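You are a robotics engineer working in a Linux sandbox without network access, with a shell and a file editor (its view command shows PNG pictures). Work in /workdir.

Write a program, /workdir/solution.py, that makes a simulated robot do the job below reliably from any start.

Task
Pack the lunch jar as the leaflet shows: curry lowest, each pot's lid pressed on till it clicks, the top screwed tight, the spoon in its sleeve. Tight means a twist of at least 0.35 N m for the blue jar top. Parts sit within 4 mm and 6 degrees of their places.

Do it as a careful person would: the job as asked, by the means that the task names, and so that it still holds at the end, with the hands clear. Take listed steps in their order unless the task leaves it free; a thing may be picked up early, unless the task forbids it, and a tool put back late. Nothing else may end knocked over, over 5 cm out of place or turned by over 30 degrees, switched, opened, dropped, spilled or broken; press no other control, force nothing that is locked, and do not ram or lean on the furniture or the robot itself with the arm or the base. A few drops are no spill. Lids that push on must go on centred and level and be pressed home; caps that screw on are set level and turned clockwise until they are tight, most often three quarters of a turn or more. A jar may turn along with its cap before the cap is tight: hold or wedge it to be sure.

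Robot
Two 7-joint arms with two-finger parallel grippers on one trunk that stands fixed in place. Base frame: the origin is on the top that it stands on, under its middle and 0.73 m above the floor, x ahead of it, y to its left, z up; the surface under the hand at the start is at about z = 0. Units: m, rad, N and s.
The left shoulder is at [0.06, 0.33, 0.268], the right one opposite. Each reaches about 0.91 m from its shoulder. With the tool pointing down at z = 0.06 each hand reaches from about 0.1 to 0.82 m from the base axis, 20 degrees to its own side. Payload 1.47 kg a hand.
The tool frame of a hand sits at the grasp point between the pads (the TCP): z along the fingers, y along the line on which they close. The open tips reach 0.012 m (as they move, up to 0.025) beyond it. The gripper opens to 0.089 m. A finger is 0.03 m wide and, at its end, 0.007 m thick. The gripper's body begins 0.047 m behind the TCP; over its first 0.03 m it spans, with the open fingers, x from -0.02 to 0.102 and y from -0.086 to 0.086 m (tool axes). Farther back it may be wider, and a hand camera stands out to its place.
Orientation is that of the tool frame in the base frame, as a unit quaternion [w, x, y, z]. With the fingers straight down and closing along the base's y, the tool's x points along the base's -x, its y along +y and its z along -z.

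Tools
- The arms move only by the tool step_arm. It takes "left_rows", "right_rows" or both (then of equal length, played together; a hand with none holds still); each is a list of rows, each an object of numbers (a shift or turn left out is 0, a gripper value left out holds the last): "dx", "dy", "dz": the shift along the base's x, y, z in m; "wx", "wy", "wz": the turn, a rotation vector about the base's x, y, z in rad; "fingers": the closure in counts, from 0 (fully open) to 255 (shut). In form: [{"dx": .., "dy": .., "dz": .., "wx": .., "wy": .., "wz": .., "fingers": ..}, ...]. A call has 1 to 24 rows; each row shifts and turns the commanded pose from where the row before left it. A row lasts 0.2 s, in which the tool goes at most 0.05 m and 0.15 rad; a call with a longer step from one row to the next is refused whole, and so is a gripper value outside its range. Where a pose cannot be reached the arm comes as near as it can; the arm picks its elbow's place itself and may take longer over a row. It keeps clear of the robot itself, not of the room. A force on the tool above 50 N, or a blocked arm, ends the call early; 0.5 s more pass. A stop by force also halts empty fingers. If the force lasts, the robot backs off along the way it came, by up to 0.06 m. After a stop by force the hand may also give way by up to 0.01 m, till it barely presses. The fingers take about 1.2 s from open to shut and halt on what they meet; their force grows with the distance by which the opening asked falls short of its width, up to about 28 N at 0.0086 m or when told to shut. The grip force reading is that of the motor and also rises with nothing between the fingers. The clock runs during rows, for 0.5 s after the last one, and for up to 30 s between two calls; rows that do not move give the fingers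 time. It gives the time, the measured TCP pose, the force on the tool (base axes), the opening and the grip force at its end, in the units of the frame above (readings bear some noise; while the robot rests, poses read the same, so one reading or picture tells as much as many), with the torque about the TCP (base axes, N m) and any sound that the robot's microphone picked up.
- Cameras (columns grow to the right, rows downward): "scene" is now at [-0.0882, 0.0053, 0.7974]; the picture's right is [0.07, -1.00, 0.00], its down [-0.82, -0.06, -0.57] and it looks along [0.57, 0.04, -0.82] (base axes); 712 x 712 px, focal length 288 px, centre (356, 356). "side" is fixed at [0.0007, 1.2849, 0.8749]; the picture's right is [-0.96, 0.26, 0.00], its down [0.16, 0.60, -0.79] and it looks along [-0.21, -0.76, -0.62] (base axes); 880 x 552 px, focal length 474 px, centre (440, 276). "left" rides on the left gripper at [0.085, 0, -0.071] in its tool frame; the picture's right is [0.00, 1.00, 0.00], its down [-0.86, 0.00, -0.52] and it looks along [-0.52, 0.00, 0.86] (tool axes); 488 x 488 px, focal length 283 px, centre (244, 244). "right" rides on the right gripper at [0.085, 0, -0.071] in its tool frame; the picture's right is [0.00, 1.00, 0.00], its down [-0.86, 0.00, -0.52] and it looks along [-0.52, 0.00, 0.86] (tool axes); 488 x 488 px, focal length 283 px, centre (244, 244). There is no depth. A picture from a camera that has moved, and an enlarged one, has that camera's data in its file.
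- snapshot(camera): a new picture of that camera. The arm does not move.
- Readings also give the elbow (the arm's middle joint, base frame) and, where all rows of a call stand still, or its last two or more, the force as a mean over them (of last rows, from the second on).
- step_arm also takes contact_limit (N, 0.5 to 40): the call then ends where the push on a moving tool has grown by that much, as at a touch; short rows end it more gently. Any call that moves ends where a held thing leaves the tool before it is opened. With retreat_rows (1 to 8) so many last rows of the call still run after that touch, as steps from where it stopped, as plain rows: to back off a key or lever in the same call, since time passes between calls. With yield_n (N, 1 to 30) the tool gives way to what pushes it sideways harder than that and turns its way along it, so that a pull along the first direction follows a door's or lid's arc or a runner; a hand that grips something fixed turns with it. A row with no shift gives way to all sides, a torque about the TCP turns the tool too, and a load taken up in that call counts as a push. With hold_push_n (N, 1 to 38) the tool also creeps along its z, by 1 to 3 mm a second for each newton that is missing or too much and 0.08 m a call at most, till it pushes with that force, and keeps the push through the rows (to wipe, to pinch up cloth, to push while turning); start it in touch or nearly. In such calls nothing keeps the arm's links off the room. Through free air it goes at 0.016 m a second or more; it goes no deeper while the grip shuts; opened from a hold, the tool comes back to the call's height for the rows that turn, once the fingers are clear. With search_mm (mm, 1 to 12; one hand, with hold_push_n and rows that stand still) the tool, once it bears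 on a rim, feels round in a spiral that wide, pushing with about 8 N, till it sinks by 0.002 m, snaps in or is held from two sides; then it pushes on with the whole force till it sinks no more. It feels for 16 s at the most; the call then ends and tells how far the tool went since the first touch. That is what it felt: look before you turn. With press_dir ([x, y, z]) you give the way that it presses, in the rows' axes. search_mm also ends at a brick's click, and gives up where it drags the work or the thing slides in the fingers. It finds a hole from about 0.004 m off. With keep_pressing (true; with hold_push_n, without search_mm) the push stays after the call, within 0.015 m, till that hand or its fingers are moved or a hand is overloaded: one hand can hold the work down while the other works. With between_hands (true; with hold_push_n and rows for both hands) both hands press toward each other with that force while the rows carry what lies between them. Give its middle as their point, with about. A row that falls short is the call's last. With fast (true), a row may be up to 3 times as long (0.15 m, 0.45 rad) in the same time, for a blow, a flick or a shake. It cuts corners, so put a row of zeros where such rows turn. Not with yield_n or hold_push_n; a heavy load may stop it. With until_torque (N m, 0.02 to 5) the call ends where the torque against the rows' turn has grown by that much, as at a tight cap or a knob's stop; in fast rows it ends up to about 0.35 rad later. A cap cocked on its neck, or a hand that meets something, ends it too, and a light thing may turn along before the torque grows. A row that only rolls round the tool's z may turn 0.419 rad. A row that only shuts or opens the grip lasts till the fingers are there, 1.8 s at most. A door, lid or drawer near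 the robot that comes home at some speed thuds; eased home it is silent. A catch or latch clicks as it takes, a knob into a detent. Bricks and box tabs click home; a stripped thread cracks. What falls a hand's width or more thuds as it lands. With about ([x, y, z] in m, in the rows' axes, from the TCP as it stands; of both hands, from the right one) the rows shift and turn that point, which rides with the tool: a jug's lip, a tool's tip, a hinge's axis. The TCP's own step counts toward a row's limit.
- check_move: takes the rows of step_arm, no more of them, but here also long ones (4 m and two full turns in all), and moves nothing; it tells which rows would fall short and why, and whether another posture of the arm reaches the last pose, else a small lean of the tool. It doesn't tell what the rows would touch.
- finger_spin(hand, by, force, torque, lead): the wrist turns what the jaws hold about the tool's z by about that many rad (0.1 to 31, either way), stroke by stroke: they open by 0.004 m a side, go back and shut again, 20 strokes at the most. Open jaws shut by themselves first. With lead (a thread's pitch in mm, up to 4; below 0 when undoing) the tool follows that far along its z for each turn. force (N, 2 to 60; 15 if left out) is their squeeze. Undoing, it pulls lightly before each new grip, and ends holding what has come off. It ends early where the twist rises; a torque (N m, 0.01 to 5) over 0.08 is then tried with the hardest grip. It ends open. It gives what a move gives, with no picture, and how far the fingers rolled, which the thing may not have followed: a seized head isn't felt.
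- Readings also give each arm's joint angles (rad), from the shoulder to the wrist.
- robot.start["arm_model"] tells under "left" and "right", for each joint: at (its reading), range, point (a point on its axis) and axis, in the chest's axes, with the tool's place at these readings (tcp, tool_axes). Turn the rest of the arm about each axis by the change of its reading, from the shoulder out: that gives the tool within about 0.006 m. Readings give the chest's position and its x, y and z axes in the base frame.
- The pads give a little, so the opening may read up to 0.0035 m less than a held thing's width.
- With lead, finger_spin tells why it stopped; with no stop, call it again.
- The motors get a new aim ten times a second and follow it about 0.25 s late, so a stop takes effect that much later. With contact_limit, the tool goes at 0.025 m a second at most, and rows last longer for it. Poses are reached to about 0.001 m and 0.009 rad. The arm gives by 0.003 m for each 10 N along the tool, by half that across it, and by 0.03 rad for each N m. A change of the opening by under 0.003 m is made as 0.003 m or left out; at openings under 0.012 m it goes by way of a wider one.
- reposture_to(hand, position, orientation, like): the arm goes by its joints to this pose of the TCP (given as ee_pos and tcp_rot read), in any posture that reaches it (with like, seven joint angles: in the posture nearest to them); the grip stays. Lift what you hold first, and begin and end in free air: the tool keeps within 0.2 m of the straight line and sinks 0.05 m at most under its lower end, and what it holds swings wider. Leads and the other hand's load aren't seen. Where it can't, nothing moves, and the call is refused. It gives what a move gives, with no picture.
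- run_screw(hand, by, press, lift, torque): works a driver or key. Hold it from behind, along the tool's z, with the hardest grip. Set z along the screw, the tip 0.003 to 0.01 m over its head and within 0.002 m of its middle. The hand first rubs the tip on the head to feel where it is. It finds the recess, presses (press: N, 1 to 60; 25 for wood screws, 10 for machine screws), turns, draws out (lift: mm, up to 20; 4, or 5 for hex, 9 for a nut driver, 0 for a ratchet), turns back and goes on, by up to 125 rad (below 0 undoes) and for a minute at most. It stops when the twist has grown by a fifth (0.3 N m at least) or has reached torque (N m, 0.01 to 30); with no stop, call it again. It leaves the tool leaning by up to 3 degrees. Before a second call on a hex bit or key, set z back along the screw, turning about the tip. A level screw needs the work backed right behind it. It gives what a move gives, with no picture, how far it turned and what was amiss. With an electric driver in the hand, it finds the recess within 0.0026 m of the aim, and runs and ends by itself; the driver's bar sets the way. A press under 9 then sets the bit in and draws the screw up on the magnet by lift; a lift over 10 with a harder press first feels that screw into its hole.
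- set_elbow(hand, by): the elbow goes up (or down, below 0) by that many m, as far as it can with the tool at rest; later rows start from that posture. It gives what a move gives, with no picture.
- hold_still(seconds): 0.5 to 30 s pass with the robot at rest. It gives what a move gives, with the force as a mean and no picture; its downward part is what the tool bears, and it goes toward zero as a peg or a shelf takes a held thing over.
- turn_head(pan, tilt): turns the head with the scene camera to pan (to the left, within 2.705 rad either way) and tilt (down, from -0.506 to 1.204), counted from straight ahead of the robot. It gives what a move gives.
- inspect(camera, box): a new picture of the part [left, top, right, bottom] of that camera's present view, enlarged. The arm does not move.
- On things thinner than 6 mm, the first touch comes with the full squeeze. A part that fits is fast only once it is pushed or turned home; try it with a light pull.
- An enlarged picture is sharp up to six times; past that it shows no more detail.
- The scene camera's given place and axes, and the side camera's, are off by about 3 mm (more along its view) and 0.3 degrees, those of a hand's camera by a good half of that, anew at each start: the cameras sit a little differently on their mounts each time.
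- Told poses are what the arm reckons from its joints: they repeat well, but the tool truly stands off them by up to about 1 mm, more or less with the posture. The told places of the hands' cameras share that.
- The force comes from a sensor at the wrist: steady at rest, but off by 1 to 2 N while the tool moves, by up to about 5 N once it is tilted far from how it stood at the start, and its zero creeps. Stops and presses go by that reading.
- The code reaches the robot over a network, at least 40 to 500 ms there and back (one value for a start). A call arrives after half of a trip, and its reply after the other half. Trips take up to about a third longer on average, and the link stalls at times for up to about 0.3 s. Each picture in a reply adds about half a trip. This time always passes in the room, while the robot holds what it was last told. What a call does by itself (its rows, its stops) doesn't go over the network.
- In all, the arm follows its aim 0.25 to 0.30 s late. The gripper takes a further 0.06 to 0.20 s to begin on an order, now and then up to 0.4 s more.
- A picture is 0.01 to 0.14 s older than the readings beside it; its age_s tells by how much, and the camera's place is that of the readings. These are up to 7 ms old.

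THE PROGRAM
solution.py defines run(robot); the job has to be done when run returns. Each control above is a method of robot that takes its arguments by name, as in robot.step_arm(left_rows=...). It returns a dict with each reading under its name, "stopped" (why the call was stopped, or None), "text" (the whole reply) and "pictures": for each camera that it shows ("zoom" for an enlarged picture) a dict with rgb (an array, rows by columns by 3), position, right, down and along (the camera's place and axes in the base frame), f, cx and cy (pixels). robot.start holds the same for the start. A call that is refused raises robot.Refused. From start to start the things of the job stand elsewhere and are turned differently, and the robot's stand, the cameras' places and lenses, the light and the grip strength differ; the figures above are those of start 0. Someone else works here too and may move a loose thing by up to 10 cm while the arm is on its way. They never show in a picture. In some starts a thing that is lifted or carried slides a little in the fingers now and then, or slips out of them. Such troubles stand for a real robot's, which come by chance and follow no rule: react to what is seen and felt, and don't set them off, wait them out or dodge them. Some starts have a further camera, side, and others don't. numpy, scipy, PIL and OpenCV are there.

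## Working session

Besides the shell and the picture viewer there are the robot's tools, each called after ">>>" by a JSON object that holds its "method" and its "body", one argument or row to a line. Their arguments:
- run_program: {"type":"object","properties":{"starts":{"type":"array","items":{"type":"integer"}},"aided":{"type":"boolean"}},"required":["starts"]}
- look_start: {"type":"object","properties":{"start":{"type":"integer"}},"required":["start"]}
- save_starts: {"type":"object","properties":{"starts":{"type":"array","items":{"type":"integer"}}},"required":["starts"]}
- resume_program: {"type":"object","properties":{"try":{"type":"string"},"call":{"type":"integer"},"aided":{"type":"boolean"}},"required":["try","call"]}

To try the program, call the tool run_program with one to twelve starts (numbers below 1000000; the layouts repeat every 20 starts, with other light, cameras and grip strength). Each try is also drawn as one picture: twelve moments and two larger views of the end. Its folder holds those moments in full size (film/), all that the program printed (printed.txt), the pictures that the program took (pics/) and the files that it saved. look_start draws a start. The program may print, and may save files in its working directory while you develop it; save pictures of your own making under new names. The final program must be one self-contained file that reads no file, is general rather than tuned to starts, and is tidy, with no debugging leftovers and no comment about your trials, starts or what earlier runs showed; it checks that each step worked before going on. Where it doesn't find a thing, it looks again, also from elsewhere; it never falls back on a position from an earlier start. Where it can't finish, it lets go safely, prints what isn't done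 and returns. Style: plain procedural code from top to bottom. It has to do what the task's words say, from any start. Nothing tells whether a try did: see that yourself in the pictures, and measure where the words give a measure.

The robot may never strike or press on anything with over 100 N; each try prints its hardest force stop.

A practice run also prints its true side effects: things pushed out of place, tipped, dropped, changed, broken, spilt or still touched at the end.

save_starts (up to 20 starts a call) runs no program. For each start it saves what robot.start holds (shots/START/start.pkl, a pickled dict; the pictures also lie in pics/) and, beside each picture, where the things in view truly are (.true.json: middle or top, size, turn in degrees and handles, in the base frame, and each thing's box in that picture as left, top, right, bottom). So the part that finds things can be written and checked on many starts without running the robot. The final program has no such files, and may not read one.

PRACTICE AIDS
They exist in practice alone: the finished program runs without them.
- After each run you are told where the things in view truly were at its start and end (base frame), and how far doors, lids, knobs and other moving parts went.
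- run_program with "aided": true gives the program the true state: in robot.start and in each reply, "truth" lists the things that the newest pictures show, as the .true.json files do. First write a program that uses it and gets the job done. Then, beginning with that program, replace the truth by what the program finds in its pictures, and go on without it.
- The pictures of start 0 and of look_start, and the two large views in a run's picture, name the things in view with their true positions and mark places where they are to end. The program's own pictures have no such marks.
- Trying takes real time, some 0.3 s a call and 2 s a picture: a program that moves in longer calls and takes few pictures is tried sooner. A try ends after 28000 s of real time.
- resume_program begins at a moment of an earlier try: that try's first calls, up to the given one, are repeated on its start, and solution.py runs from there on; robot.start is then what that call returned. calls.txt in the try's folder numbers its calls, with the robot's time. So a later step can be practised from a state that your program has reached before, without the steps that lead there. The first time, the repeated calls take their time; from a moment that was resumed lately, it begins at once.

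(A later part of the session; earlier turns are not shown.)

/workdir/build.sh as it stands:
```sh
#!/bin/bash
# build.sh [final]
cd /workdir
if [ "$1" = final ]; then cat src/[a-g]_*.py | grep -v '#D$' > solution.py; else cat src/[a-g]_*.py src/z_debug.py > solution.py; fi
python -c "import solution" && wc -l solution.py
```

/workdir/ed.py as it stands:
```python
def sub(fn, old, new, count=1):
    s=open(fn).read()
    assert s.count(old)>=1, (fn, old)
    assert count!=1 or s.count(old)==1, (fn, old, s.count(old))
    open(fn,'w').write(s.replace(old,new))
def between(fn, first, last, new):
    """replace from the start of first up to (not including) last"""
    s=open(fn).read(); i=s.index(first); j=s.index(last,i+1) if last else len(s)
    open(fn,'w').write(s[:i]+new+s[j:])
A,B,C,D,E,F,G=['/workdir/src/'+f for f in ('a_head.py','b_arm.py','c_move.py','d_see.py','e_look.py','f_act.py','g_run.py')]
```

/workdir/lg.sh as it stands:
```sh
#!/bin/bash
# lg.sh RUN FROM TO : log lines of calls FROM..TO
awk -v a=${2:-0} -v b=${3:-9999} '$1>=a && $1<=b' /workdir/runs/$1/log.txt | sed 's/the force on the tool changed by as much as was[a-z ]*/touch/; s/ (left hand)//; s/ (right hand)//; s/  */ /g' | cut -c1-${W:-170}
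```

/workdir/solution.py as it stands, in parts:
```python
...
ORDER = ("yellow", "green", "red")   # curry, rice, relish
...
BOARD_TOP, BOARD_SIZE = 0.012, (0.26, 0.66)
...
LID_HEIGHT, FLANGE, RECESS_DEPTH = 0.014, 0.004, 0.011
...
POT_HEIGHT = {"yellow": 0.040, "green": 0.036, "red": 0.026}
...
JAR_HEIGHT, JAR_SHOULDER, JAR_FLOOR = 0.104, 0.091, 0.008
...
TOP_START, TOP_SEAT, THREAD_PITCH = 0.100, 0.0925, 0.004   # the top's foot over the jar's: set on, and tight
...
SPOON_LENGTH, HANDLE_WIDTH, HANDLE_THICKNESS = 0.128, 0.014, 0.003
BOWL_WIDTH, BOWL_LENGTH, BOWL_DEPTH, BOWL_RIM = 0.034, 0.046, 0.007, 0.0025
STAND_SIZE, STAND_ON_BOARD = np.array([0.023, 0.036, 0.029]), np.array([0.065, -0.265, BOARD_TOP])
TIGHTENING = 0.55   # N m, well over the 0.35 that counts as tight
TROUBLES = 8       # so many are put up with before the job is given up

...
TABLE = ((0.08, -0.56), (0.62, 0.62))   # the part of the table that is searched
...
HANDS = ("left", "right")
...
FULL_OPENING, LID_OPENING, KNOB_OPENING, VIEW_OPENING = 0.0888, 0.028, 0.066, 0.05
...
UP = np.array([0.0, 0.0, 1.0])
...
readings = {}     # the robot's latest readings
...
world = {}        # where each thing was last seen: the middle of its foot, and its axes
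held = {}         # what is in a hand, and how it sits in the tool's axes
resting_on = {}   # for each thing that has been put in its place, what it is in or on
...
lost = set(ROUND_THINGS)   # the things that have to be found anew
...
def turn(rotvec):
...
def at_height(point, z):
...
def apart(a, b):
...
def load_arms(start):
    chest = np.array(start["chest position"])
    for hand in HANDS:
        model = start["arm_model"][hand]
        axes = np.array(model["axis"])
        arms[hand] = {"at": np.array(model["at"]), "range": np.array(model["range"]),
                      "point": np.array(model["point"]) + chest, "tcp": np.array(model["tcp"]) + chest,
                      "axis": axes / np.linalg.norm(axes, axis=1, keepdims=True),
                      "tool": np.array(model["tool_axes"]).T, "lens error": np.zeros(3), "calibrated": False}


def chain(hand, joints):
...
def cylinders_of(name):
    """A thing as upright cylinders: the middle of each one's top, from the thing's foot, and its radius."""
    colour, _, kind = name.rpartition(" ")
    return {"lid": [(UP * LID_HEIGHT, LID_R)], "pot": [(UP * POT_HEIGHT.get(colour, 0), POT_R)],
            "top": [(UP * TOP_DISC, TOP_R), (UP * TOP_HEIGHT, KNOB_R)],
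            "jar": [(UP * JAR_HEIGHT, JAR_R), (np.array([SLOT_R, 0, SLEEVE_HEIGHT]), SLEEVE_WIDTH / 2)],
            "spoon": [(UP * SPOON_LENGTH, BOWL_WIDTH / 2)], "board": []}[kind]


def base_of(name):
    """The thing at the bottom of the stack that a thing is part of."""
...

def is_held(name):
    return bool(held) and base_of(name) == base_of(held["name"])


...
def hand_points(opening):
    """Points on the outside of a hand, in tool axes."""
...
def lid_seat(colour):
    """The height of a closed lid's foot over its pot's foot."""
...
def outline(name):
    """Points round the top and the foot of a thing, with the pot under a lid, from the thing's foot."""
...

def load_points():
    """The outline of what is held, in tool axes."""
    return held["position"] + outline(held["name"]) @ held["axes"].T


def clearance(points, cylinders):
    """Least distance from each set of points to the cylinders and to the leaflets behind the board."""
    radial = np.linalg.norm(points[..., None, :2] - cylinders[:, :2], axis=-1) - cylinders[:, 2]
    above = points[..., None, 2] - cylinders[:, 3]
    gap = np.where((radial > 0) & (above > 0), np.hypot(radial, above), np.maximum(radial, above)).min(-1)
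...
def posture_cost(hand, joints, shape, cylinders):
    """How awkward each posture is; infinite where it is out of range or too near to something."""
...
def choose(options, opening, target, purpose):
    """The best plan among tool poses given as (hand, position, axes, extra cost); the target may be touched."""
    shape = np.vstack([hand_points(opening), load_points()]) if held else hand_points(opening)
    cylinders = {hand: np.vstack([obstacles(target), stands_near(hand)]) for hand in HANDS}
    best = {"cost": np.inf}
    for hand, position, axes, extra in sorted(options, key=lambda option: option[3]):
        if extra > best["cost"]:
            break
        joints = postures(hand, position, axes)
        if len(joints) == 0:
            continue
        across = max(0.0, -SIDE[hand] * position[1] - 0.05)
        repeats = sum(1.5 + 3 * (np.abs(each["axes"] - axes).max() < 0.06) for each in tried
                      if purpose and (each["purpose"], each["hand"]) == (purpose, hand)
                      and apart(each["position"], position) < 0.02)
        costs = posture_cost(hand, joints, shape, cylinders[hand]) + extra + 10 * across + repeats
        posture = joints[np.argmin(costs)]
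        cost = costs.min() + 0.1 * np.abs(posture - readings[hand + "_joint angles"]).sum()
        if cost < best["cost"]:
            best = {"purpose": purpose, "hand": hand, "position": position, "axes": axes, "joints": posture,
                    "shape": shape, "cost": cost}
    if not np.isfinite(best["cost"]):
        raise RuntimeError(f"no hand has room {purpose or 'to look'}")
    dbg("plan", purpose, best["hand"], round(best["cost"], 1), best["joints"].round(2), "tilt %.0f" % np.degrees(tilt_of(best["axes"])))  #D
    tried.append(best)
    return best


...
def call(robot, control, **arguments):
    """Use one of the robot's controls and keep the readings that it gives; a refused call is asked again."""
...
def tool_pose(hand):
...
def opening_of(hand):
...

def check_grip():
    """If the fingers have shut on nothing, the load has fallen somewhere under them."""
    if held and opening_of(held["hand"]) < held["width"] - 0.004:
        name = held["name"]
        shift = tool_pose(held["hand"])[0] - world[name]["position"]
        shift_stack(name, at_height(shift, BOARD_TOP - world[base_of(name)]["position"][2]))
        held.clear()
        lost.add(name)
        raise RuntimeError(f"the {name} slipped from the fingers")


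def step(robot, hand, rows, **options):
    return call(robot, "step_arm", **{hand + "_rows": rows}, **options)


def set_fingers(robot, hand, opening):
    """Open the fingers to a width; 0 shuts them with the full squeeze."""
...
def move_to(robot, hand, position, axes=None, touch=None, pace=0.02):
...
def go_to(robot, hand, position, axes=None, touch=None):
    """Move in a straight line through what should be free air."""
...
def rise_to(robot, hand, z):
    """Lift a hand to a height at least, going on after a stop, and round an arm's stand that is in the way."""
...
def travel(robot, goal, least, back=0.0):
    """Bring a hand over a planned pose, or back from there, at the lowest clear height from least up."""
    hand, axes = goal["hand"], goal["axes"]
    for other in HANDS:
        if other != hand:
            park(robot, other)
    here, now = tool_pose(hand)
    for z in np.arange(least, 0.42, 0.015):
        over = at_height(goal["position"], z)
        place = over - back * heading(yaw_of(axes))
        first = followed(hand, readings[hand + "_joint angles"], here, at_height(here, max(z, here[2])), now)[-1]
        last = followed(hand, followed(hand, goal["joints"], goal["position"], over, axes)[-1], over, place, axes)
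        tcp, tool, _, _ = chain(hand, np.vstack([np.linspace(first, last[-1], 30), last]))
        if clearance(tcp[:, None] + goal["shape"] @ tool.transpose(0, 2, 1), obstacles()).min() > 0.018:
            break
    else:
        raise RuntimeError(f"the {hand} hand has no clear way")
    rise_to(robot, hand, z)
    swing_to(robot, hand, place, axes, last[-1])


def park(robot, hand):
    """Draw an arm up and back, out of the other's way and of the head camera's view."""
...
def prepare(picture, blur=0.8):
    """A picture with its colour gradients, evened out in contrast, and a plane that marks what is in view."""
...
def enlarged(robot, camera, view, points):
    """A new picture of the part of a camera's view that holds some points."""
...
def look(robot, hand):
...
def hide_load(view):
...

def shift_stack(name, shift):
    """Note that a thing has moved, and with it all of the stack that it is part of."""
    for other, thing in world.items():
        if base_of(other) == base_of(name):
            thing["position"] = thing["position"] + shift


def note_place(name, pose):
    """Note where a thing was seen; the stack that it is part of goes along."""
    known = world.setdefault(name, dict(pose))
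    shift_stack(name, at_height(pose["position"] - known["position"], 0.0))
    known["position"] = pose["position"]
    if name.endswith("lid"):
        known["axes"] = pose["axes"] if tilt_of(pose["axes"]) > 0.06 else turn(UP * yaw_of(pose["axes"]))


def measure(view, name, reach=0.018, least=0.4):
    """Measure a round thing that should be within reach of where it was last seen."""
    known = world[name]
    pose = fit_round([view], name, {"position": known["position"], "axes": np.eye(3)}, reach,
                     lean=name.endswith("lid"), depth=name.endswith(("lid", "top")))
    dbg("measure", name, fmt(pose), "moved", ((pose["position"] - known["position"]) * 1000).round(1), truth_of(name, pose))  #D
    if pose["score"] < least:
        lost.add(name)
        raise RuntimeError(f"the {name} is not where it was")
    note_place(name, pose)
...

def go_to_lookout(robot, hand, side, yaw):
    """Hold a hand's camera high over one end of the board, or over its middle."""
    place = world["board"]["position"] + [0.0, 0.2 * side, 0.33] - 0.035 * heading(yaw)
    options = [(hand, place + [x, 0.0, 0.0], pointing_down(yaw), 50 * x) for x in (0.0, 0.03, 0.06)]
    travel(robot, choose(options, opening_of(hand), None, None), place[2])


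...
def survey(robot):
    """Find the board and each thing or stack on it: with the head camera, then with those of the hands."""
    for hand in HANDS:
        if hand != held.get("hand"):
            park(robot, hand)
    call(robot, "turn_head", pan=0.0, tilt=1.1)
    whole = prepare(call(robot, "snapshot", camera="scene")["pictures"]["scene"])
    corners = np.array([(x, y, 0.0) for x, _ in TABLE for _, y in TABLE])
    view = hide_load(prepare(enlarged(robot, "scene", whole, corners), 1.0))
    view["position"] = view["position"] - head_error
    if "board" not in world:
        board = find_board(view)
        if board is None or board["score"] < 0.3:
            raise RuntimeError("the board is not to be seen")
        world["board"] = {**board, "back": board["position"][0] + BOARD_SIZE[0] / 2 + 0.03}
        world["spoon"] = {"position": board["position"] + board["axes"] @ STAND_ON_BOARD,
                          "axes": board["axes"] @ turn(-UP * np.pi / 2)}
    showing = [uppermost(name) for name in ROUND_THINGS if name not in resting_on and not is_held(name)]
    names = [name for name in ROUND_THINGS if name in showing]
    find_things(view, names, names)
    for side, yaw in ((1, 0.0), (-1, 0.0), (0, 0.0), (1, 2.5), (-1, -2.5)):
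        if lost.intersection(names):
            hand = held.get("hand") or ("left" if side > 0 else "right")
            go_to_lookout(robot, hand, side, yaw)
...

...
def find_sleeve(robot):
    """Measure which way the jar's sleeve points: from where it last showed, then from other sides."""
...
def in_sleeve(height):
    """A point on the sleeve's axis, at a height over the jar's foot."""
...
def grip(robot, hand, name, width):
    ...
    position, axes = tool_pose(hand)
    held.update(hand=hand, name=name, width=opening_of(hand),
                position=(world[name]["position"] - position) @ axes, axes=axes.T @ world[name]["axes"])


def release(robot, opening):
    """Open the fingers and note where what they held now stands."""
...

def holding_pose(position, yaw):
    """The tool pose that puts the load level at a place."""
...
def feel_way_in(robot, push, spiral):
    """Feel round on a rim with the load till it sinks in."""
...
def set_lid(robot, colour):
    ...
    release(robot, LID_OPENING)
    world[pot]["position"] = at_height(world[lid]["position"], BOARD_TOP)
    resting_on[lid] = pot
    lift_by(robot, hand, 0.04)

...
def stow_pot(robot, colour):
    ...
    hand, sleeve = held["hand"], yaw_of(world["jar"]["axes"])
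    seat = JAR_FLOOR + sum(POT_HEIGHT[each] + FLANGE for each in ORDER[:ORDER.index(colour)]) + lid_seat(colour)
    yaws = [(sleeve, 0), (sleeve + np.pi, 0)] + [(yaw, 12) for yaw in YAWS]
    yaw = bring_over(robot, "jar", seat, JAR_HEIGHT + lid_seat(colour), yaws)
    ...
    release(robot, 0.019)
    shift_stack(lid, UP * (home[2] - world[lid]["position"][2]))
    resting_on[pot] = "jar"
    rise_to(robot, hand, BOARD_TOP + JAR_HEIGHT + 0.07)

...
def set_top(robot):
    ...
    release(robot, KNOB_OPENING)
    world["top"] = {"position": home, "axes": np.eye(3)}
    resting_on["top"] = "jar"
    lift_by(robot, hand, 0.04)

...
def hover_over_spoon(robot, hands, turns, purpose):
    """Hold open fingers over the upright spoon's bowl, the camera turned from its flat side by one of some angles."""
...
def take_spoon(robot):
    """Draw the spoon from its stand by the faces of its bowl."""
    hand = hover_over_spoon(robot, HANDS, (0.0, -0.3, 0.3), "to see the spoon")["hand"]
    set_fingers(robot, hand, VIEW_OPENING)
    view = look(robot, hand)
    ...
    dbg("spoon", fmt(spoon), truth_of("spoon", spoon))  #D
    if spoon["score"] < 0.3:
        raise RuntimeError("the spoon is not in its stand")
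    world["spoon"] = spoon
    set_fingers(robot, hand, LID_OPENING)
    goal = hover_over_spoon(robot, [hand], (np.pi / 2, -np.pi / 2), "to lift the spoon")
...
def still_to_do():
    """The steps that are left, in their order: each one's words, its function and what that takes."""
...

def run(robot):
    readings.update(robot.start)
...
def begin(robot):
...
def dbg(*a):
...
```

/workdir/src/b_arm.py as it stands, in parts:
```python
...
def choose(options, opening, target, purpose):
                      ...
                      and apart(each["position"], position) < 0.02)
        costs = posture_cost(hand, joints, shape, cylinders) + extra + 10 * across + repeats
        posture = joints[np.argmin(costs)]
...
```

View /workdir/tmp1.png

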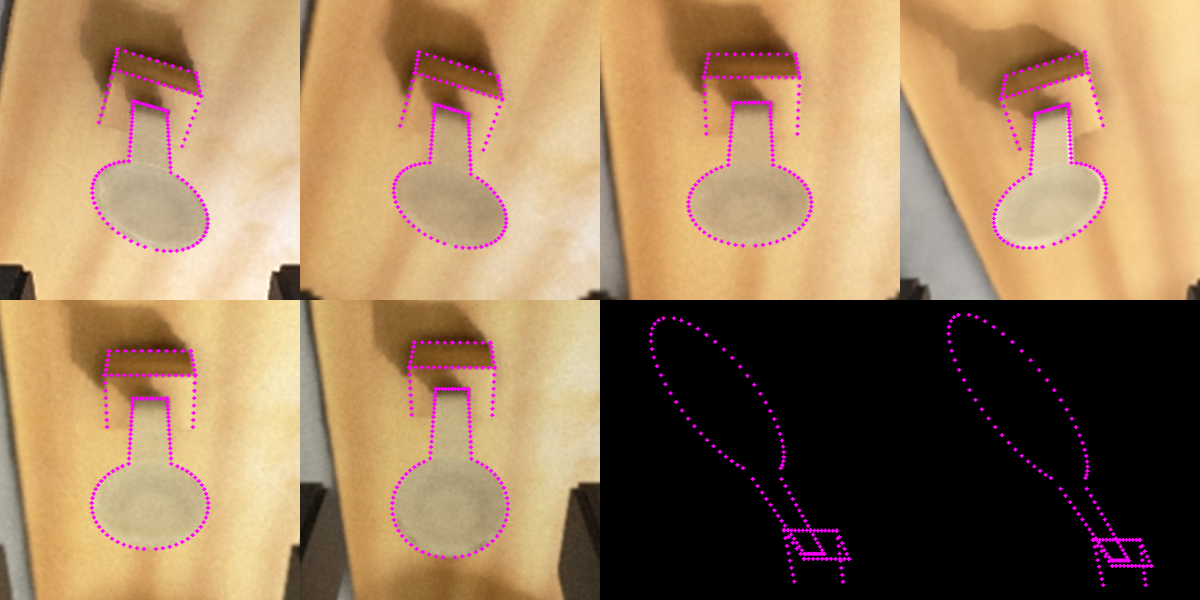

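```bash
cd /workdir && python - <<'EOF'
from ed import *
# shapes
sub(B,'''def load_points():
    """The outline of what is held, in tool axes."""
    return held["position"] + outline(held["name"]) @ held["axes"].T
''','''def load_points():
    """The outline of what is held, in tool axes."""
    return held["position"] + outline(held["name"]) @ held["axes"].T


def shape_of(hand, opening):
    """Points on the outside of a hand and of what it holds, in tool axes."""
    return np.vstack([hand_points(opening), load_points()]) if hand == held.get("hand") else hand_points(opening)
''')
sub(B,'''    shape = np.vstack([hand_points(opening), load_points()]) if held else hand_points(opening)
''','')
sub(B,'''        costs = posture_cost(hand, joints, shape, cylinders) + extra + 10 * across + repeats''',
'''        costs = posture_cost(hand, joints, shape_of(hand, opening), cylinders) + extra + 10 * across + repeats''')
sub(B,'''"joints": posture,
                    "shape": shape, "cost": cost}''','''"joints": posture,
                    "cost": cost}''')
sub(B,'''"spoon": [(UP * SPOON_LENGTH, BOWL_WIDTH / 2)], "board": []}[kind]''','''"spoon": [(UP * SPOON_LENGTH, BOWL_WIDTH / 2)], "stand": [(UP * STAND_SIZE[2], 0.021)], "board": []}[kind]''')
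sub(C,'''        if other != hand:
            park(robot, other)
    here, now = tool_pose(hand)
''','''        if other not in (hand, held.get("hand")):
            park(robot, other)
    here, now = tool_pose(hand)
    shape = shape_of(hand, opening_of(hand))
''')
sub(C,'goal["shape"] @','shape @')
# bookkeeping
between(E,'def shift_stack','def note_place','')
sub(B,'''def is_held(name):''','''def shift_stack(name, shift):
    """Note that a thing has moved, and with it all of the stack that it is part of."""
    for other, thing in world.items():
        if base_of(other) == base_of(name):
            thing["position"] = thing["position"] + shift


def place_for(name):
    """What a round thing goes in or on, and the height of its foot over that one's foot when it is there."""
    colour, _, kind = name.rpartition(" ")
    if kind == "lid":
        return colour + " pot", lid_seat(colour)
    if kind == "pot":
        return "jar", JAR_FLOOR + sum(POT_HEIGHT[each] + FLANGE for each in ORDER[:ORDER.index(colour)])
    return "jar", TOP_START


def note_seated(name):
    """Note that a round thing is in its place."""
    target, height = place_for(name)
    shift_stack(name, world[target]["position"] + UP * height - world[name]["position"])
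    resting_on[name] = target


def is_held(name):''')
between(C,'def check_grip','def step(','''def check_grip():
    """If the fingers have shut on nothing, the load has fallen under them: on the board, or into its place."""
    if held and opening_of(held["hand"]) < held["width"] - 0.004:
        name, base, below = held["name"], base_of(held["name"]), tool_pose(held["hand"])[0]
        held.clear()
        shift_stack(base, at_height(below, BOARD_TOP) - world[base]["position"])
        if name != "spoon" and apart(below, world[place_for(base)[0]]["position"]) < 0.02:
            note_seated(base)
        lost.add(name)
        raise RuntimeError(f"the {name} slipped from the fingers")


''')
sub(F,'''    held.update(hand=hand, name=name, width=opening_of(hand),
                position=(world[name]["position"] - position) @ axes, axes=axes.T @ world[name]["axes"])
''','''    held.update(hand=hand, name=name, width=opening_of(hand), troubles=0, stacks=dict(resting_on),
                position=(world[name]["position"] - position) @ axes, axes=axes.T @ world[name]["axes"],
                taken={"hand": hand, "position": position, "axes": axes, "joints": readings[hand + "_joint angles"]})
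''')
sub(F,'''def holding_pose(''','''def put_back(robot):
    """Set the load down where it was taken from, and let go."""
    hand, goal = held["hand"], held["taken"]
    travel(robot, goal, goal["position"][2] + 0.05)
    move_to(robot, hand, goal["position"], goal["axes"], touch=2, pace=0.004)
    if held["name"] == "spoon" and tool_pose(hand)[0][2] > goal["position"][2] + 0.02:
        feel_way_in(robot, 2, 4)
    resting_on.update(held["stacks"])
    release(robot, held["width"] + 0.014)


def holding_pose(''')
sub(F,'''    world[pot]["position"] = at_height(world[lid]["position"], BOARD_TOP)
    resting_on[lid] = pot
''','''    note_seated(lid)
''')
sub(F,'''    seat = JAR_FLOOR + sum(POT_HEIGHT[each] + FLANGE for each in ORDER[:ORDER.index(colour)]) + lid_seat(colour)
''','''    seat = place_for(pot)[1] + lid_seat(colour)
''')
sub(F,'''    shift_stack(lid, UP * (home[2] - world[lid]["position"][2]))
    resting_on[pot] = "jar"
''','''    note_seated(pot)
''')
sub(F,'''    world["top"] = {"position": home, "axes": np.eye(3)}
    resting_on["top"] = "jar"
''','''    note_seated("top")
''')
sub(E,'''    for hand in HANDS:
        if hand != held.get("hand"):
            park(robot, hand)
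    call(robot, "turn_head", pan=0.0, tilt=1.1)
    whole = prepare(call(robot, "snapshot", camera="scene")["pictures"]["scene"])
    corners = np.array([(x, y, 0.0) for x, _ in TABLE for _, y in TABLE])
    view = hide_load(prepare(enlarged(robot, "scene", whole, corners), 1.0))
    view["position"] = view["position"] - head_error
''','''    view = look_over_table(robot)
''')
sub(E,'''def go_to_lookout(''','''def look_over_table(robot):
    """The head camera's view of the table, enlarged."""
    call(robot, "turn_head", pan=0.0, tilt=1.1)
    whole = prepare(call(robot, "snapshot", camera="scene")["pictures"]["scene"])
    corners = np.array([(x, y, 0.0) for x, _ in TABLE for _, y in TABLE])
    view = hide_load(prepare(enlarged(robot, "scene", whole, corners), 1.0))
    view["position"] = view["position"] - head_error
    return view


def go_to_lookout(''')
sub(E,'''        world["spoon"] = {"position": board["position"] + board["axes"] @ STAND_ON_BOARD,
                          "axes": board["axes"] @ turn(-UP * np.pi / 2)}
''','''        world["stand"] = {"position": board["position"] + board["axes"] @ STAND_ON_BOARD,
                          "axes": board["axes"] @ turn(-UP * np.pi / 2)}
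        world["spoon"] = dict(world["stand"])
''')
sub(F,'''    hand = hover_over_spoon(robot, HANDS, (0.0, -0.3, 0.3), "to see the spoon")["hand"]
''','''    world["spoon"] = dict(world["stand"])
    hand = hover_over_spoon(robot, HANDS, (0.0, -0.3, 0.3), "to see the spoon")["hand"]
''')
sub(F,'''    if spoon["score"] < 0.3:
        raise RuntimeError("the spoon is not in its stand")
    world["spoon"] = spoon
''','''    if spoon["score"] < 0.2:
        raise RuntimeError("the spoon is not in its stand")
    world["spoon"], world["stand"] = spoon, dict(spoon)
''')
between(G,'def run(robot)',None,'''def draw_back(robot, for_good):
    """Take the hands out of the way.  A load is put back at its second trouble, or when the work ends."""
    for hand in HANDS:
        rise_to(robot, hand, 0.2)
    if held:
        held["troubles"] += 1
        if held["troubles"] > 1 or for_good:
            put_back(robot)
    for hand in HANDS:
        if hand != held.get("hand"):
            park(robot, hand)


def run(robot):
    readings.update(robot.start)
    load_arms(robot.start)
    begin(robot)  #D
    for tries_left in range(TROUBLES, -1, -1):
        try:
            draw_back(robot, for_good=not tries_left)
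            if not (tries_left and still_to_do()):
                break
            survey(robot)
            while still_to_do():
                _, action, *arguments = still_to_do()[0]
                action(robot, *arguments)
        except RuntimeError as trouble:
            print(f"Trouble: {trouble}"[:120])
            dbg("TROUBLE", trouble)  #D
    for words, *_ in still_to_do():
        print("Not done:", words)
''')
sub(A,'TROUBLES = 8       # so many','TROUBLES = 10       # so many')
EOF
cat > tail_drop.py <<'EOF'


import random
def sheathe_spoon(robot):
    """test only: let the spoon fall, then take pictures"""
    random.seed(int(readings["time_s"] * 1000))
    find_sleeve(robot)
    take_spoon(robot)
    hand = held["hand"]
    here = tool_pose(hand)[0]
    part = random.choice([0, 0, 0.1, 0.3, 0.5, 0.7])
    to = at_height(here + part * (in_sleeve(0) - here), here[2] + random.uniform(0.0, 0.06))
    go_to(robot, hand, to, tool_pose(hand)[1])
    held.clear()
    step(robot, hand, [{"dx": 0.003, "dy": 0.003, "fingers": 200}] * 3)
    dbg("DROPPED", part, to)
    resting_on["spoon"] = "jar"
    draw_back(robot, False)
    look_over_table(robot)
    world["spoon"] = dict(world["stand"])
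    hand = hover_over_spoon(robot, HANDS, (0.0, -0.3, 0.3), "to see the spoon")["hand"]
    set_fingers(robot, hand, VIEW_OPENING)
    look(robot, hand); dbg("EMPTY")
    for side, yaw in ((-1, 0.0), (0, 0.0), (-1, -2.5)):
        go_to_lookout(robot, "right", side, yaw)
        look(robot, "right")
EOF
./build.sh; cat tail_drop.py >> solution.py; python -c "import solution"
```

```text
1388 solution.py
```

>>> {"method": "run_program", "body": {
  "starts": [152,153,154,155,156,157,158,159],
  "aided": true
}}

```text
start 152: the program ran to its end; ended at 477 s after 289 calls; force stops 0; side effects: none; picture: runs/039_start152/film.png
truly, at the start (base frame, m): lunch jar middle [0.364, -0.011, 0.064], turned 179.0 degrees; yellow curry pot middle [0.235, 0.125, 0.032], turned -90.0 degrees; green rice pot middle [0.362, 0.163, 0.03], turned -13.0 degrees; red relish pot middle [0.235, -0.145, 0.025], turned -90.0 degrees; lunch spoon middle [0.365, -0.264, 0.076], turned -90.0 degrees; yellow pot lid middle [0.21, 0.308, 0.019], turned 48.0 degrees; green pot lid middle [0.369, 0.292, 0.019], turned 67.0 degrees; red pot lid middle [0.255, -0.315, 0.019], turned 75.0 degrees; blue jar top middle [0.367, -0.168, 0.039], turned -90.0 degrees; hand mill leaflet middle [0.577, -0.22, 0.133], turned -90.0 degrees; lunch jar leaflet middle [0.565, 0.287, 0.133], turned -88.0 degrees; beech board middle [0.3, 0.0, 0.021], turned -90.0 degrees
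truly, at the end (base frame, m): lunch jar middle [0.364, -0.008, 0.064], turned 177.0 degrees; yellow curry pot middle [0.372, -0.009, 0.04], turned -122.0 degrees; green rice pot middle [0.372, -0.01, 0.082], turned -46.0 degrees; red relish pot middle [0.372, -0.009, 0.118], turned -3.0 degrees; lunch spoon middle [0.365, -0.262, 0.076], turned -90.0 degrees; yellow pot lid middle [0.372, -0.009, 0.057], turned -2.0 degrees; green pot lid middle [0.372, -0.009, 0.098], turned -3.0 degrees; red pot lid middle [0.372, -0.009, 0.128], turned 177.0 degrees; blue jar top middle [0.371, -0.009, 0.131], turned -89.0 degrees
Trouble: the yellow lid slipped from the fingers

start 153: the program ran to its end; ended at 552 s after 287 calls; force stops 0; side effects: none; picture: runs/039_start153/film.png
truly, at the start (base frame, m): lunch jar middle [0.265, 0.043, 0.064], turned -90.0 degrees; yellow curry pot middle [0.235, 0.175, 0.032], turned -90.0 degrees; green rice pot middle [0.381, 0.116, 0.03], turned 86.0 degrees; red relish pot middle [0.235, -0.095, 0.025], turned -90.0 degrees; lunch spoon middle [0.365, -0.214, 0.076], turned -90.0 degrees; yellow pot lid middle [0.22, 0.279, 0.019], turned 87.0 degrees; green pot lid middle [0.338, 0.297, 0.019], turned 93.0 degrees; red pot lid middle [0.223, -0.231, 0.019], turned -68.0 degrees; blue jar top middle [0.365, -0.095, 0.039], turned -90.0 degrees; hand mill leaflet middle [0.577, -0.17, 0.133], turned -90.0 degrees; beech board middle [0.3, 0.05, 0.021], turned -90.0 degrees; lunch jar leaflet middle [0.566, 0.277, 0.133], turned -87.0 degrees
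truly, at the end (base frame, m): lunch jar middle [0.264, 0.045, 0.064], turned -92.0 degrees; yellow curry pot middle [0.266, 0.052, 0.04], turned -91.0 degrees; green rice pot middle [0.264, 0.052, 0.082], turned -37.0 degrees; red relish pot middle [0.265, 0.052, 0.117], turned -153.0 degrees; lunch spoon middle [0.349, -0.232, 0.096], turned -90.0 degrees; yellow pot lid middle [0.266, 0.052, 0.057], turned 88.0 degrees; green pot lid middle [0.264, 0.052, 0.097], turned -93.0 degrees; red pot lid middle [0.265, 0.052, 0.128], turned -92.0 degrees; blue jar top middle [0.265, 0.051, 0.131], turned -57.0 degrees
Trouble: the red lid is not where it was

start 154: the program ran to its end; ended at 458 s after 286 calls; force stops 0; side effects: none; picture: runs/039_start154/film.png
truly, at the start (base frame, m): lunch jar middle [0.265, -0.007, 0.064], turned -90.0 degrees; yellow curry pot middle [0.235, 0.125, 0.032], turned -90.0 degrees; green rice pot middle [0.416, 0.123, 0.03], turned -5.0 degrees; red relish pot middle [0.235, -0.145, 0.025], turned -90.0 degrees; lunch spoon middle [0.365, -0.264, 0.076], turned -90.0 degrees; yellow pot lid middle [0.221, 0.307, 0.019], turned 115.0 degrees; green pot lid middle [0.365, 0.25, 0.019], turned -90.0 degrees; red pot lid middle [0.195, -0.276, 0.019], turned -146.0 degrees; blue jar top middle [0.395, -0.178, 0.039], turned 115.0 degrees; hand mill leaflet middle [0.577, -0.22, 0.133], turned -90.0 degrees; lunch jar leaflet middle [0.577, 0.22, 0.133], turned -90.0 degrees; beech board middle [0.3, 0.0, 0.021], turned -90.0 degrees
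truly, at the end (base frame, m): lunch jar middle [0.265, -0.006, 0.064], turned -86.0 degrees; yellow curry pot middle [0.265, 0.0, 0.04], turned -115.0 degrees; green rice pot middle [0.265, 0.002, 0.082], turned -151.0 degrees; red relish pot middle [0.264, 0.002, 0.117], turned 34.0 degrees; lunch spoon middle [0.34, -0.181, 0.015], turned -73.0 degrees; yellow pot lid middle [0.265, 0.0, 0.057], turned 95.0 degrees; green pot lid middle [0.265, 0.002, 0.097], turned 94.0 degrees; red pot lid middle [0.264, 0.002, 0.127], turned -86.0 degrees; blue jar top middle [0.264, 0.001, 0.131], turned 153.0 degrees
Trouble: the yellow lid is not where it was

start 155: the program ran to its end; ended at 594 s after 301 calls; force stops 0; side effects: none; picture: runs/039_start155/film.png
truly, at the start (base frame, m): lunch jar middle [0.314, -0.05, 0.064], turned -88.0 degrees; yellow curry pot middle [0.281, 0.081, 0.032], turned -88.0 degrees; green rice pot middle [0.446, 0.035, 0.03], turned 13.0 degrees; red relish pot middle [0.288, -0.189, 0.025], turned -88.0 degrees; lunch spoon middle [0.421, -0.305, 0.076], turned -88.0 degrees; yellow pot lid middle [0.205, 0.191, 0.017], turned 81.0 degrees; green pot lid middle [0.349, 0.255, 0.019], turned -174.0 degrees; red pot lid middle [0.253, -0.362, 0.019], turned -106.0 degrees; blue jar top middle [0.453, -0.124, 0.039], turned -168.0 degrees; beech board middle [0.349, -0.042, 0.021], turned -88.0 degrees; lunch jar leaflet middle [0.63, 0.182, 0.133], turned -89.0 degrees; hand mill leaflet middle [0.627, -0.27, 0.133], turned -90.0 degrees
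truly, at the end (base frame, m): lunch jar middle [0.315, -0.05, 0.064], turned -85.0 degrees; yellow curry pot middle [0.314, -0.043, 0.04], turned -115.0 degrees; green rice pot middle [0.315, -0.044, 0.082], turned -13.0 degrees; red relish pot middle [0.315, -0.042, 0.117], turned -87.0 degrees; lunch spoon middle [0.421, -0.308, 0.076], turned -88.0 degrees; yellow pot lid middle [0.314, -0.043, 0.057], turned -85.0 degrees; green pot lid middle [0.315, -0.044, 0.097], turned 95.0 degrees; red pot lid middle [0.315, -0.042, 0.127], turned -85.0 degrees; blue jar top middle [0.314, -0.043, 0.131], turned -127.0 degrees
Trouble: reposture_to was refused: it found no way there; nothing moved
Trouble: the fingers met something at the red lid
Trouble: reposture_to was refused: it found no way there; nothing moved

start 156: the program ran to its end; ended at 497 s after 275 calls; force stops 0; side effects: none; picture: runs/039_start156/film.png
truly, at the start (base frame, m): lunch jar middle [0.315, 0.043, 0.064], turned -90.0 degrees; yellow curry pot middle [0.285, 0.175, 0.032], turned -90.0 degrees; green rice pot middle [0.457, 0.092, 0.03], turned 160.0 degrees; red relish pot middle [0.285, -0.095, 0.025], turned -90.0 degrees; lunch spoon middle [0.415, -0.214, 0.076], turned -90.0 degrees; yellow pot lid middle [0.281, 0.357, 0.019], turned -150.0 degrees; green pot lid middle [0.439, 0.292, 0.019], turned 147.0 degrees; red pot lid middle [0.236, -0.24, 0.019], turned -91.0 degrees; blue jar top middle [0.428, -0.097, 0.039], turned 4.0 degrees; lunch jar leaflet middle [0.627, 0.27, 0.133], turned -90.0 degrees; beech board middle [0.35, 0.05, 0.021], turned -90.0 degrees; hand mill leaflet middle [0.627, -0.17, 0.133], turned -90.0 degrees
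truly, at the end (base frame, m): lunch jar middle [0.314, 0.045, 0.064], turned -93.0 degrees; yellow curry pot middle [0.314, 0.052, 0.04], turned -96.0 degrees; green rice pot middle [0.315, 0.052, 0.082], turned 126.0 degrees; red relish pot middle [0.315, 0.051, 0.117], turned -93.0 degrees; lunch spoon middle [0.422, -0.12, 0.015], turned -95.0 degrees; yellow pot lid middle [0.314, 0.052, 0.057], turned -93.0 degrees; green pot lid middle [0.315, 0.052, 0.097], turned 87.0 degrees; red pot lid middle [0.315, 0.051, 0.127], turned -93.0 degrees; blue jar top middle [0.315, 0.052, 0.131], turned 34.0 degrees

start 157: the program ran to its end; ended at 562 s after 347 calls; force stops 0; side effects: none; picture: runs/039_start157/film.png
truly, at the start (base frame, m): lunch jar middle [0.264, 0.035, 0.064], turned -90.0 degrees; yellow curry pot middle [0.233, 0.167, 0.032], turned -90.0 degrees; green rice pot middle [0.409, 0.135, 0.03], turned -104.0 degrees; red relish pot middle [0.234, -0.103, 0.025], turned -90.0 degrees; lunch spoon middle [0.365, -0.221, 0.076], turned -90.0 degrees; yellow pot lid middle [0.234, 0.311, 0.019], turned -93.0 degrees; green pot lid middle [0.397, 0.314, 0.019], turned 5.0 degrees; red pot lid middle [0.187, -0.245, 0.019], turned 132.0 degrees; blue jar top middle [0.364, -0.102, 0.039], turned -90.0 degrees; lunch jar leaflet middle [0.577, 0.27, 0.133], turned -90.0 degrees; hand mill leaflet middle [0.577, -0.17, 0.133], turned -90.0 degrees; beech board middle [0.298, 0.043, 0.021], turned -90.0 degrees
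truly, at the end (base frame, m): lunch jar middle [0.262, 0.032, 0.064], turned -99.0 degrees; yellow curry pot middle [0.264, 0.038, 0.04], turned -99.0 degrees; green rice pot middle [0.409, 0.135, 0.03], turned -104.0 degrees; red relish pot middle [0.263, 0.038, 0.091], turned -99.0 degrees; lunch spoon middle [0.301, -0.112, 0.015], turned -56.0 degrees; yellow pot lid middle [0.264, 0.038, 0.057], turned -99.0 degrees; green pot lid middle [0.263, 0.039, 0.071], turned -100.0 degrees; blue jar top middle [0.263, 0.039, 0.131], turned -86.0 degrees
Trouble: the green lid slipped from the fingers
Trouble: the green lid is not where it was
Trouble: the top slipped from the fingers
Trouble: the red lid is not where it was
Trouble: the red lid is not where it was
Trouble: the red lid is not where it was
Trouble: the red lid is not where it was

start 158: the program ran to its end; ended at 612 s after 310 calls; force stops 0; side effects: none; picture: runs/039_start158/film.png
truly, at the start (base frame, m): lunch jar middle [0.265, -0.057, 0.064], turned -90.0 degrees; yellow curry pot middle [0.235, 0.075, 0.032], turned -90.0 degrees; green rice pot middle [0.365, 0.075, 0.03], turned -90.0 degrees; red relish pot middle [0.235, -0.195, 0.025], turned -90.0 degrees; lunch spoon middle [0.365, -0.314, 0.076], turned -90.0 degrees; yellow pot lid middle [0.261, 0.262, 0.019], turned 172.0 degrees; green pot lid middle [0.41, 0.266, 0.019], turned -12.0 degrees; red pot lid middle [0.235, -0.318, 0.019], turned -90.0 degrees; blue jar top middle [0.366, -0.223, 0.039], turned 21.0 degrees; hand mill leaflet middle [0.577, -0.27, 0.133], turned -90.0 degrees; beech board middle [0.3, -0.05, 0.021], turned -90.0 degrees; lunch jar leaflet middle [0.577, 0.17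, 0.133], turned -90.0 degrees
truly, at the end (base frame, m): lunch jar middle [0.265, -0.056, 0.064], turned -91.0 degrees; yellow curry pot middle [0.265, -0.048, 0.04], turned -92.0 degrees; green rice pot middle [0.265, -0.05, 0.082], turned -152.0 degrees; red relish pot middle [0.265, -0.05, 0.118], turned -92.0 degrees; lunch spoon middle [0.339, -0.322, 0.015], turned -88.0 degrees; yellow pot lid middle [0.265, -0.048, 0.057], turned -92.0 degrees; green pot lid middle [0.265, -0.049, 0.098], turned -92.0 degrees; red pot lid middle [0.265, -0.05, 0.128], turned -92.0 degrees; blue jar top middle [0.265, -0.049, 0.131], turned 52.0 degrees
Trouble: the red lid slipped from the fingers
Trouble: the red lid did not click

start 159: the program ran to its end; ended at 269 s after 176 calls; force stops 0; side effects: none; picture: runs/039_start159/film.png
truly, at the start (base frame, m): lunch jar middle [0.315, -0.057, 0.064], turned -90.0 degrees; yellow curry pot middle [0.285, 0.075, 0.032], turned -90.0 degrees; green rice pot middle [0.45, 0.014, 0.03], turned -78.0 degrees; red relish pot middle [0.285, -0.195, 0.025], turned -90.0 degrees; lunch spoon middle [0.415, -0.314, 0.076], turned -90.0 degrees; yellow pot lid middle [0.257, 0.237, 0.019], turned 167.0 degrees; green pot lid middle [0.425, 0.273, 0.019], turned -106.0 degrees; red pot lid middle [0.275, -0.366, 0.019], turned 127.0 degrees; blue jar top middle [0.46, -0.105, 0.039], turned -179.0 degrees; hand mill leaflet middle [0.627, -0.27, 0.133], turned -90.0 degrees; beech board middle [0.35, -0.05, 0.021], turned -90.0 degrees; lunch jar leaflet middle [0.627, 0.17, 0.133], turned -90.0 degrees
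truly, at the end (base frame, m): lunch jar middle [0.315, -0.057, 0.064], turned -90.0 degrees; yellow curry pot middle [0.315, -0.049, 0.04], turned -90.0 degrees; green rice pot middle [0.315, -0.051, 0.082], turned -49.0 degrees; red relish pot middle [0.285, -0.195, 0.025], turned -90.0 degrees; lunch spoon middle [0.415, -0.314, 0.076], turned -90.0 degrees; yellow pot lid middle [0.315, -0.049, 0.057], turned -90.0 degrees; green pot lid middle [0.315, -0.051, 0.097], turned -91.0 degrees; red pot lid middle [0.303, -0.223, 0.045], turned 102.0 degrees; blue jar top middle [0.46, -0.105, 0.039], turned -179.0 degrees
Trouble: the red lid slipped from the fingers
Trouble: no hand has room to lift the red lid
Trouble: no hand has room to lift the red lid
Trouble: no hand has room to lift the red lid
Trouble: no hand has room to lift the red lid
Trouble: no hand has room to lift the red lid
Trouble: no hand has room to lift the red lid
Trouble: no hand has room to lift the red lid
Trouble: no hand has room to lift the red lid
Trouble: no hand has room to lift the red lid
Not done: set the red lid on its pot
Not done: press the red lid home
Not done: stand the red pot in the jar
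Not done: set the top on the jar
Not done: screw the top tight
Not done: put the spoon in its sleeve
```

```bash
cd /workdir; W=165 ./lg.sh 039_start157 80 150 | grep -v "found \(top\|red\)"; echo; W=165 ./lg.sh 039_start159 132 152
```

```text
82 140s measure green lid [0.3977 0.3142 0.0118] yaw 5.2 tilt 1.4 score 1.14 moved [ 0.3 0. -0.2] | err [ 0.6 0.2 -0.2] true yaw 5 tilt 0
84 144s measure green lid [0.3976 0.3138 0.0127] yaw 5.0 tilt 0.2 score 1.09 moved [-0.1 -0.3 0.9] | err [ 0.6 -0.2 0.7] true yaw 5 tilt 0
89 151s weight 0.72
90 151s load green lid 0.79 [ 0. -0.2 30.1] tilt [ 0.2 -0.1] w 0.0141 | err [ 1.4 -0.3 -0. ] true yaw 5 tilt 0
90 151s plan to place the green lid left 1.0 [ 0.51 0.05 0. 2.5 0.01 0.58 -1.59] tilt 0
91 154s step_arm ['stopped in row 3: the held thing left the tool; the commanded pose i'] [0.3977, 0.3139, 0.123] [0.8, -0.2, 0.2] 0.0
91 154s TROUBLE the green lid slipped from the fingers
97 160s found jar [0.264 0.0428 0.012 ] yaw 0.0 tilt 0.0 score 0.72 | err [0. 0.8 0. ] true yaw -90 tilt 0
97 160s found green lid [0.398 0.3138 0.012 ] yaw 5.1 tilt 1.4 score 1.00 | err [ 0.9 -0. -0. ] true yaw 5 tilt 0
97 160s found green pot [0.4078 0.1357 0.012 ] yaw 0.0 tilt 0.0 score 0.58 | err [-1.2 0.7 0. ] true yaw -104 tilt 0
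97 160s plan to lift the green lid left 4.8 [ 0.05 -0.03 0. 2.72 0. 0.45 0.14] tilt 0
100 167s measure green lid [0.3981 0.3139 0.0114] yaw 5.0 tilt 1.3 score 1.02 moved [ 0.1 0.1 -0.6] | err [ 1.2 -0.1 -0.6] true yaw 5 tilt 0
102 170s measure green lid [0.3981 0.3195 0.0115] yaw -40.4 tilt 15.7 score 0.06 moved [0. 5.6 0.2] | err [31.7 76.8 -0.7] true yaw 4 tilt 0
102 170s TROUBLE the green lid is not where it was
108 178s found jar [0.264 0.0428 0.012 ] yaw 0.0 tilt 0.0 score 0.72 | err [0. 0.8 0. ] true yaw -90 tilt 0
108 178s found green lid [0.3653 0.2444 0.012 ] yaw 4.3 tilt 0.4 score 1.04 | err [ 0.3 0.4 -0. ] true yaw 4 tilt 0
108 178s found green pot [0.4078 0.1357 0.012 ] yaw 0.0 tilt 0.0 score 0.59 | err [-1.2 0.7 0. ] true yaw -104 tilt 0
108 178s plan to lift the green lid left 0.4 [ 0.27 -0.09 0. 2.8 0. 0.44 0.35] tilt 0
108 178s REFUSED reposture_to it found no way there; nothing moved
111 183s measure green lid [0.3659 0.2439 0.0114] yaw 4.0 tilt 1.4 score 1.05 moved [ 0.6 -0.5 -0.6] | err [ 1. -0.1 -0.6] true yaw 4 tilt 0
113 186s measure green lid [0.3662 0.2442 0.0123] yaw 5.3 tilt 0.4 score 0.84 moved [0.3 0.3 0.9] | err [1.2 0.2 0.3] true yaw 4 tilt 0
118 194s weight 1.12
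119 194s load green lid 0.72 [-1.1 0.3 28.9] tilt [ 0.6 -0.1] w 0.0141 | err [ 0.8 -0.6 -0.1] true yaw 5 tilt 0
119 194s plan to place the green lid left 0.2 [ 0.95 -0.22 0. 2.62 0.01 0.73 -0.63] tilt 1
122 200s load green lid 0.78 [-1.5 -0.6 33.8] tilt [-0.7 0.2] w 0.0141 | err [ 1. -0.3 -0.5] true yaw -90 tilt 2
122 200s measure jar [0.2644 0.0422 0.012 ] yaw 0.0 tilt 0.0 score 0.86 moved [ 0.4 -0.6 0. ] | err [0.4 0.2 0. ] true yaw -90 tilt 0
125 204s load green lid 0.77 [-1.4 -0.9 33.4] tilt [-0.7 0.2] w 0.0141 | err [1.3 0.4 0.2] true yaw -90 tilt 0
125 204s measure jar [0.2644 0.0423 0.012 ] yaw 0.0 tilt 0.0 score 0.66 moved [0. 0.1 0. ] | err [0.4 0.3 0. ] true yaw -90 tilt 0
127 211s pot short 0.0001 [0.2633 0.0408 0.1215]
129 214s plan to lift the red lid right 10.1 [-0.02 -0.9 1. 3.12 0.85 1.06 0.93] tilt 10
134 222s measure red lid [ 0.1872 -0.2449 0.0112] yaw -47.8 tilt 1.1 score 1.15 moved [ 2.3 -2.3 -0.8] | err [ 0.3 0. -0.8] true yaw 132 tilt 0
136 226s measure red lid [ 0.1878 -0.2445 0.0122] yaw -47.7 tilt 0.4 score 1.05 moved [0.6 0.4 1. ] | err [0.8 0.5 0.2] true yaw 132 tilt 0
141 234s weight 0.31
142 234s load red lid 0.83 [ 0.2 -2. 33.8] tilt [0.5 5.9] w 0.0144 | err [ 0.6 1.2 -0.6] true yaw 132 tilt 4
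142 234s plan to place the red lid right 0.5 [ 0.89 -0.23 0. 2.82 0.13 0.62 2.35] tilt 6
145 240s load red lid 0.78 [ 0. -1.9 33.4] tilt [0.4 6. ] w 0.0144 | err [1.3 0.9 0.3] true yaw 90 tilt 0
145 240s measure red pot [ 0.2347 -0.1025 0.012 ] yaw 0.0 tilt 0.0 score 0.81 moved [ 2.3 -1.6 0. ] | err [0.7 0.5 0. ] true yaw -90 tilt 0
148 246s load red lid 0.84 [ 0.2 -2.1 33.4] tilt [0.4 5.8] w 0.0144 | err [ 0.4 0.5 -0.6] true yaw 90 tilt 0
148 246s measure red pot [ 0.2355 -0.1024 0.012 ] yaw 0.0 tilt 0.0 score 0.59 moved [0.8 0.1 0. ] | err [1.5 0.6 0. ] true yaw -90 tilt 0
149 251s step_arm ['stopped in row 16: touch'] [0.2373, -0.1018, 0.0629] [0.3, 0.2, 0.8] 0.0144
149 251s lid short 0.0014

136 219s measure red lid [ 0.2751 -0.3649 0.0118] yaw -54.2 tilt 1.0 score 0.63 moved [ 1.2 -1. -0.2] | err [ 0.2 1. -0.2] true yaw 127 tilt 0
138 222s measure red lid [ 0.2753 -0.3654 0.0116] yaw -54.0 tilt 0.8 score 0.51 moved [ 0.1 -0.4 -0.2] | err [ 0.3 0.5 -0.4] true yaw 127 tilt 0
143 230s weight 0.62
144 230s load red lid 0.73 [ 0. -0.1 28.1] tilt [0.5 0.2] w 0.014 | err [ 0.2 0.7 -0. ] true yaw 125 tilt 0
144 230s plan to place the red lid right 1.3 [ 0.56 -0.35 0. 2.97 -0.01 0.53 2.14] tilt 1
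146 235s reposture_to ['heard: thud', 'stopped: the held thing left the tool; the commanded pose is now th'] [0.3, -0.2045, 0.1773] [-0.1, 0.2, 0.1] 0.0
146 235s TROUBLE the red lid slipped from the fingers
152 241s found top [ 0.458 -0.1025 0.012 ] yaw 0.0 tilt 0.0 score 0.94 | err [-2. 2.5 -0.5] true yaw -179 tilt 0
152 241s found jar [ 0.3142 -0.0492 0.012 ] yaw 0.0 tilt 0.0 score 0.76 | err [-0.8 0.8 0. ] true yaw -90 tilt 0
152 241s found red lid [ 0.3154 -0.2291 0.012 ] yaw -79.4 tilt 4.3 score 1.03 | err [ 11.9 -5.8 -26. ] true yaw 102 tilt 0
152 241s found red pot [ 0.2706 -0.1862 0.012 ] yaw 0.0 tilt 0.0 score 0.23 | err [-14.4 8.8 0. ] true yaw -90 tilt 0
152 241s TROUBLE no hand has room to lift the red lid
```

```bash
cd /workdir && python slides.py 039 | cut -c1-200; W=165 ./lg.sh 039_start155 0 400 | grep -B3 -A1 -E "REFUSED|TROUBLE" | cut -c1-160 | head -50
```

```text
039_start152 66 SLIP yellow lid@66(105s); green lid @108(174s) d[-0. -0.  4.] a[ 0. -0.] w0.0
039_start153 77 green lid @92(170s) d[0. 1. 4.] a[-0. -1.] w0.0; moved? red lid@136; red lid @156(286s) d[2. 0. 3.] a[-3. -1.] w0.0
039_start154 66 moved? yellow lid@28
039_start155 80 top @220(437s) d[ 0. -0.  6.] a[ 0. -0.] w0.0
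039_start156 75 
039_start157 95 SLIP green lid@91(154s); moved? green lid@102; green lid @122(200s) d[-0. -1.  5.] a[-1.  0.] w0.0; SLIP top slipped@193(315s); top @210(338s) d[0. 0. 2.] a[ 0. -1.] w0.0; moved? red l
039_start158 87 yellow lid @37(72s) d[ 1. -0.  4.] a[-1.  0.] w0.0; SLIP red lid@145(292s)
039_start159 43 SLIP red lid@146(235s)
131 260s step_arm ['stopped in row 10: touch'] [0.3143, -0.0424, 0.1211] [0.1, 0.0, -2.7] 0.0141
131 260s pot short 0.003 [ 0.3143 -0.0424 0.1211]
133 264s plan to lift the red lid left 4.6 [ 1.16 1.24 0.4 0.67 -0.39 1.28 -0.42] tilt 0
133 264s REFUSED reposture_to it found no way there; nothing moved
133 264s REFUSED reposture_to it found no way there; nothing moved
133 264s REFUSED reposture_to it found no way there; nothing moved
133 264s TROUBLE reposture_to was refused: it found no way there; nothing moved
139 272s found top [ 0.4508 -0.1233 0.012 ] yaw 0.0 tilt 0.0 score 1.04 | err [-2.2 0.7 -0.5] true yaw -168 tilt 0
--
139 272s plan to lift the red lid right 5.8 [-0.92 -1.04 1.2 3.11 1.18 1.05 0.95] tilt 0
142 279s measure red lid [ 0.2533 -0.3621 0.011 ] yaw 74.2 tilt 1.2 score 1.16 moved [ 0.9 0.3 -1. ] | err [ 0.3 -0.2 -1. ] true yaw -106 tilt 0
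144 283s measure red lid [ 0.253 -0.3622 0.0114] yaw 74.3 tilt 0.8 score 1.08 moved [-0.3 -0.2 0.4] | err [ 0. -0.3 -0.6] true yaw -106 tilt 0
145 287s TROUBLE the fingers met something at the red lid
151 295s found top [ 0.4508 -0.1233 0.012 ] yaw 0.0 tilt 0.0 score 1.05 | err [-2.2 0.7 -0.5] true yaw -168 tilt 0
--
151 295s found red lid [ 0.2525 -0.3622 0.012 ] yaw 75.3 tilt 1.2 score 0.99 | err [-0.5 -0.4 -0. ] true yaw -106 tilt 0
151 295s found red pot [ 0.287 -0.1889 0.012 ] yaw 0.0 tilt 0.0 score 0.82 | err [-1. 0.1 0. ] true yaw -88 tilt 0
151 295s plan to lift the red lid left 6.7 [ 1.16 1.24 0.4 0.66 -0.39 1.28 2.73] tilt 0
151 295s REFUSED reposture_to it found no way there; nothing moved
151 295s REFUSED reposture_to it found no way there; nothing moved
151 295s REFUSED reposture_to it found no way there; nothing moved
151 295s TROUBLE reposture_to was refused: it found no way there; nothing moved
154 300s found top [ 0.4508 -0.1233 0.012 ] yaw 0.0 tilt 0.0 score 1.05 | err [-2.2 0.7 -0.5] true yaw -168 tilt 0
```

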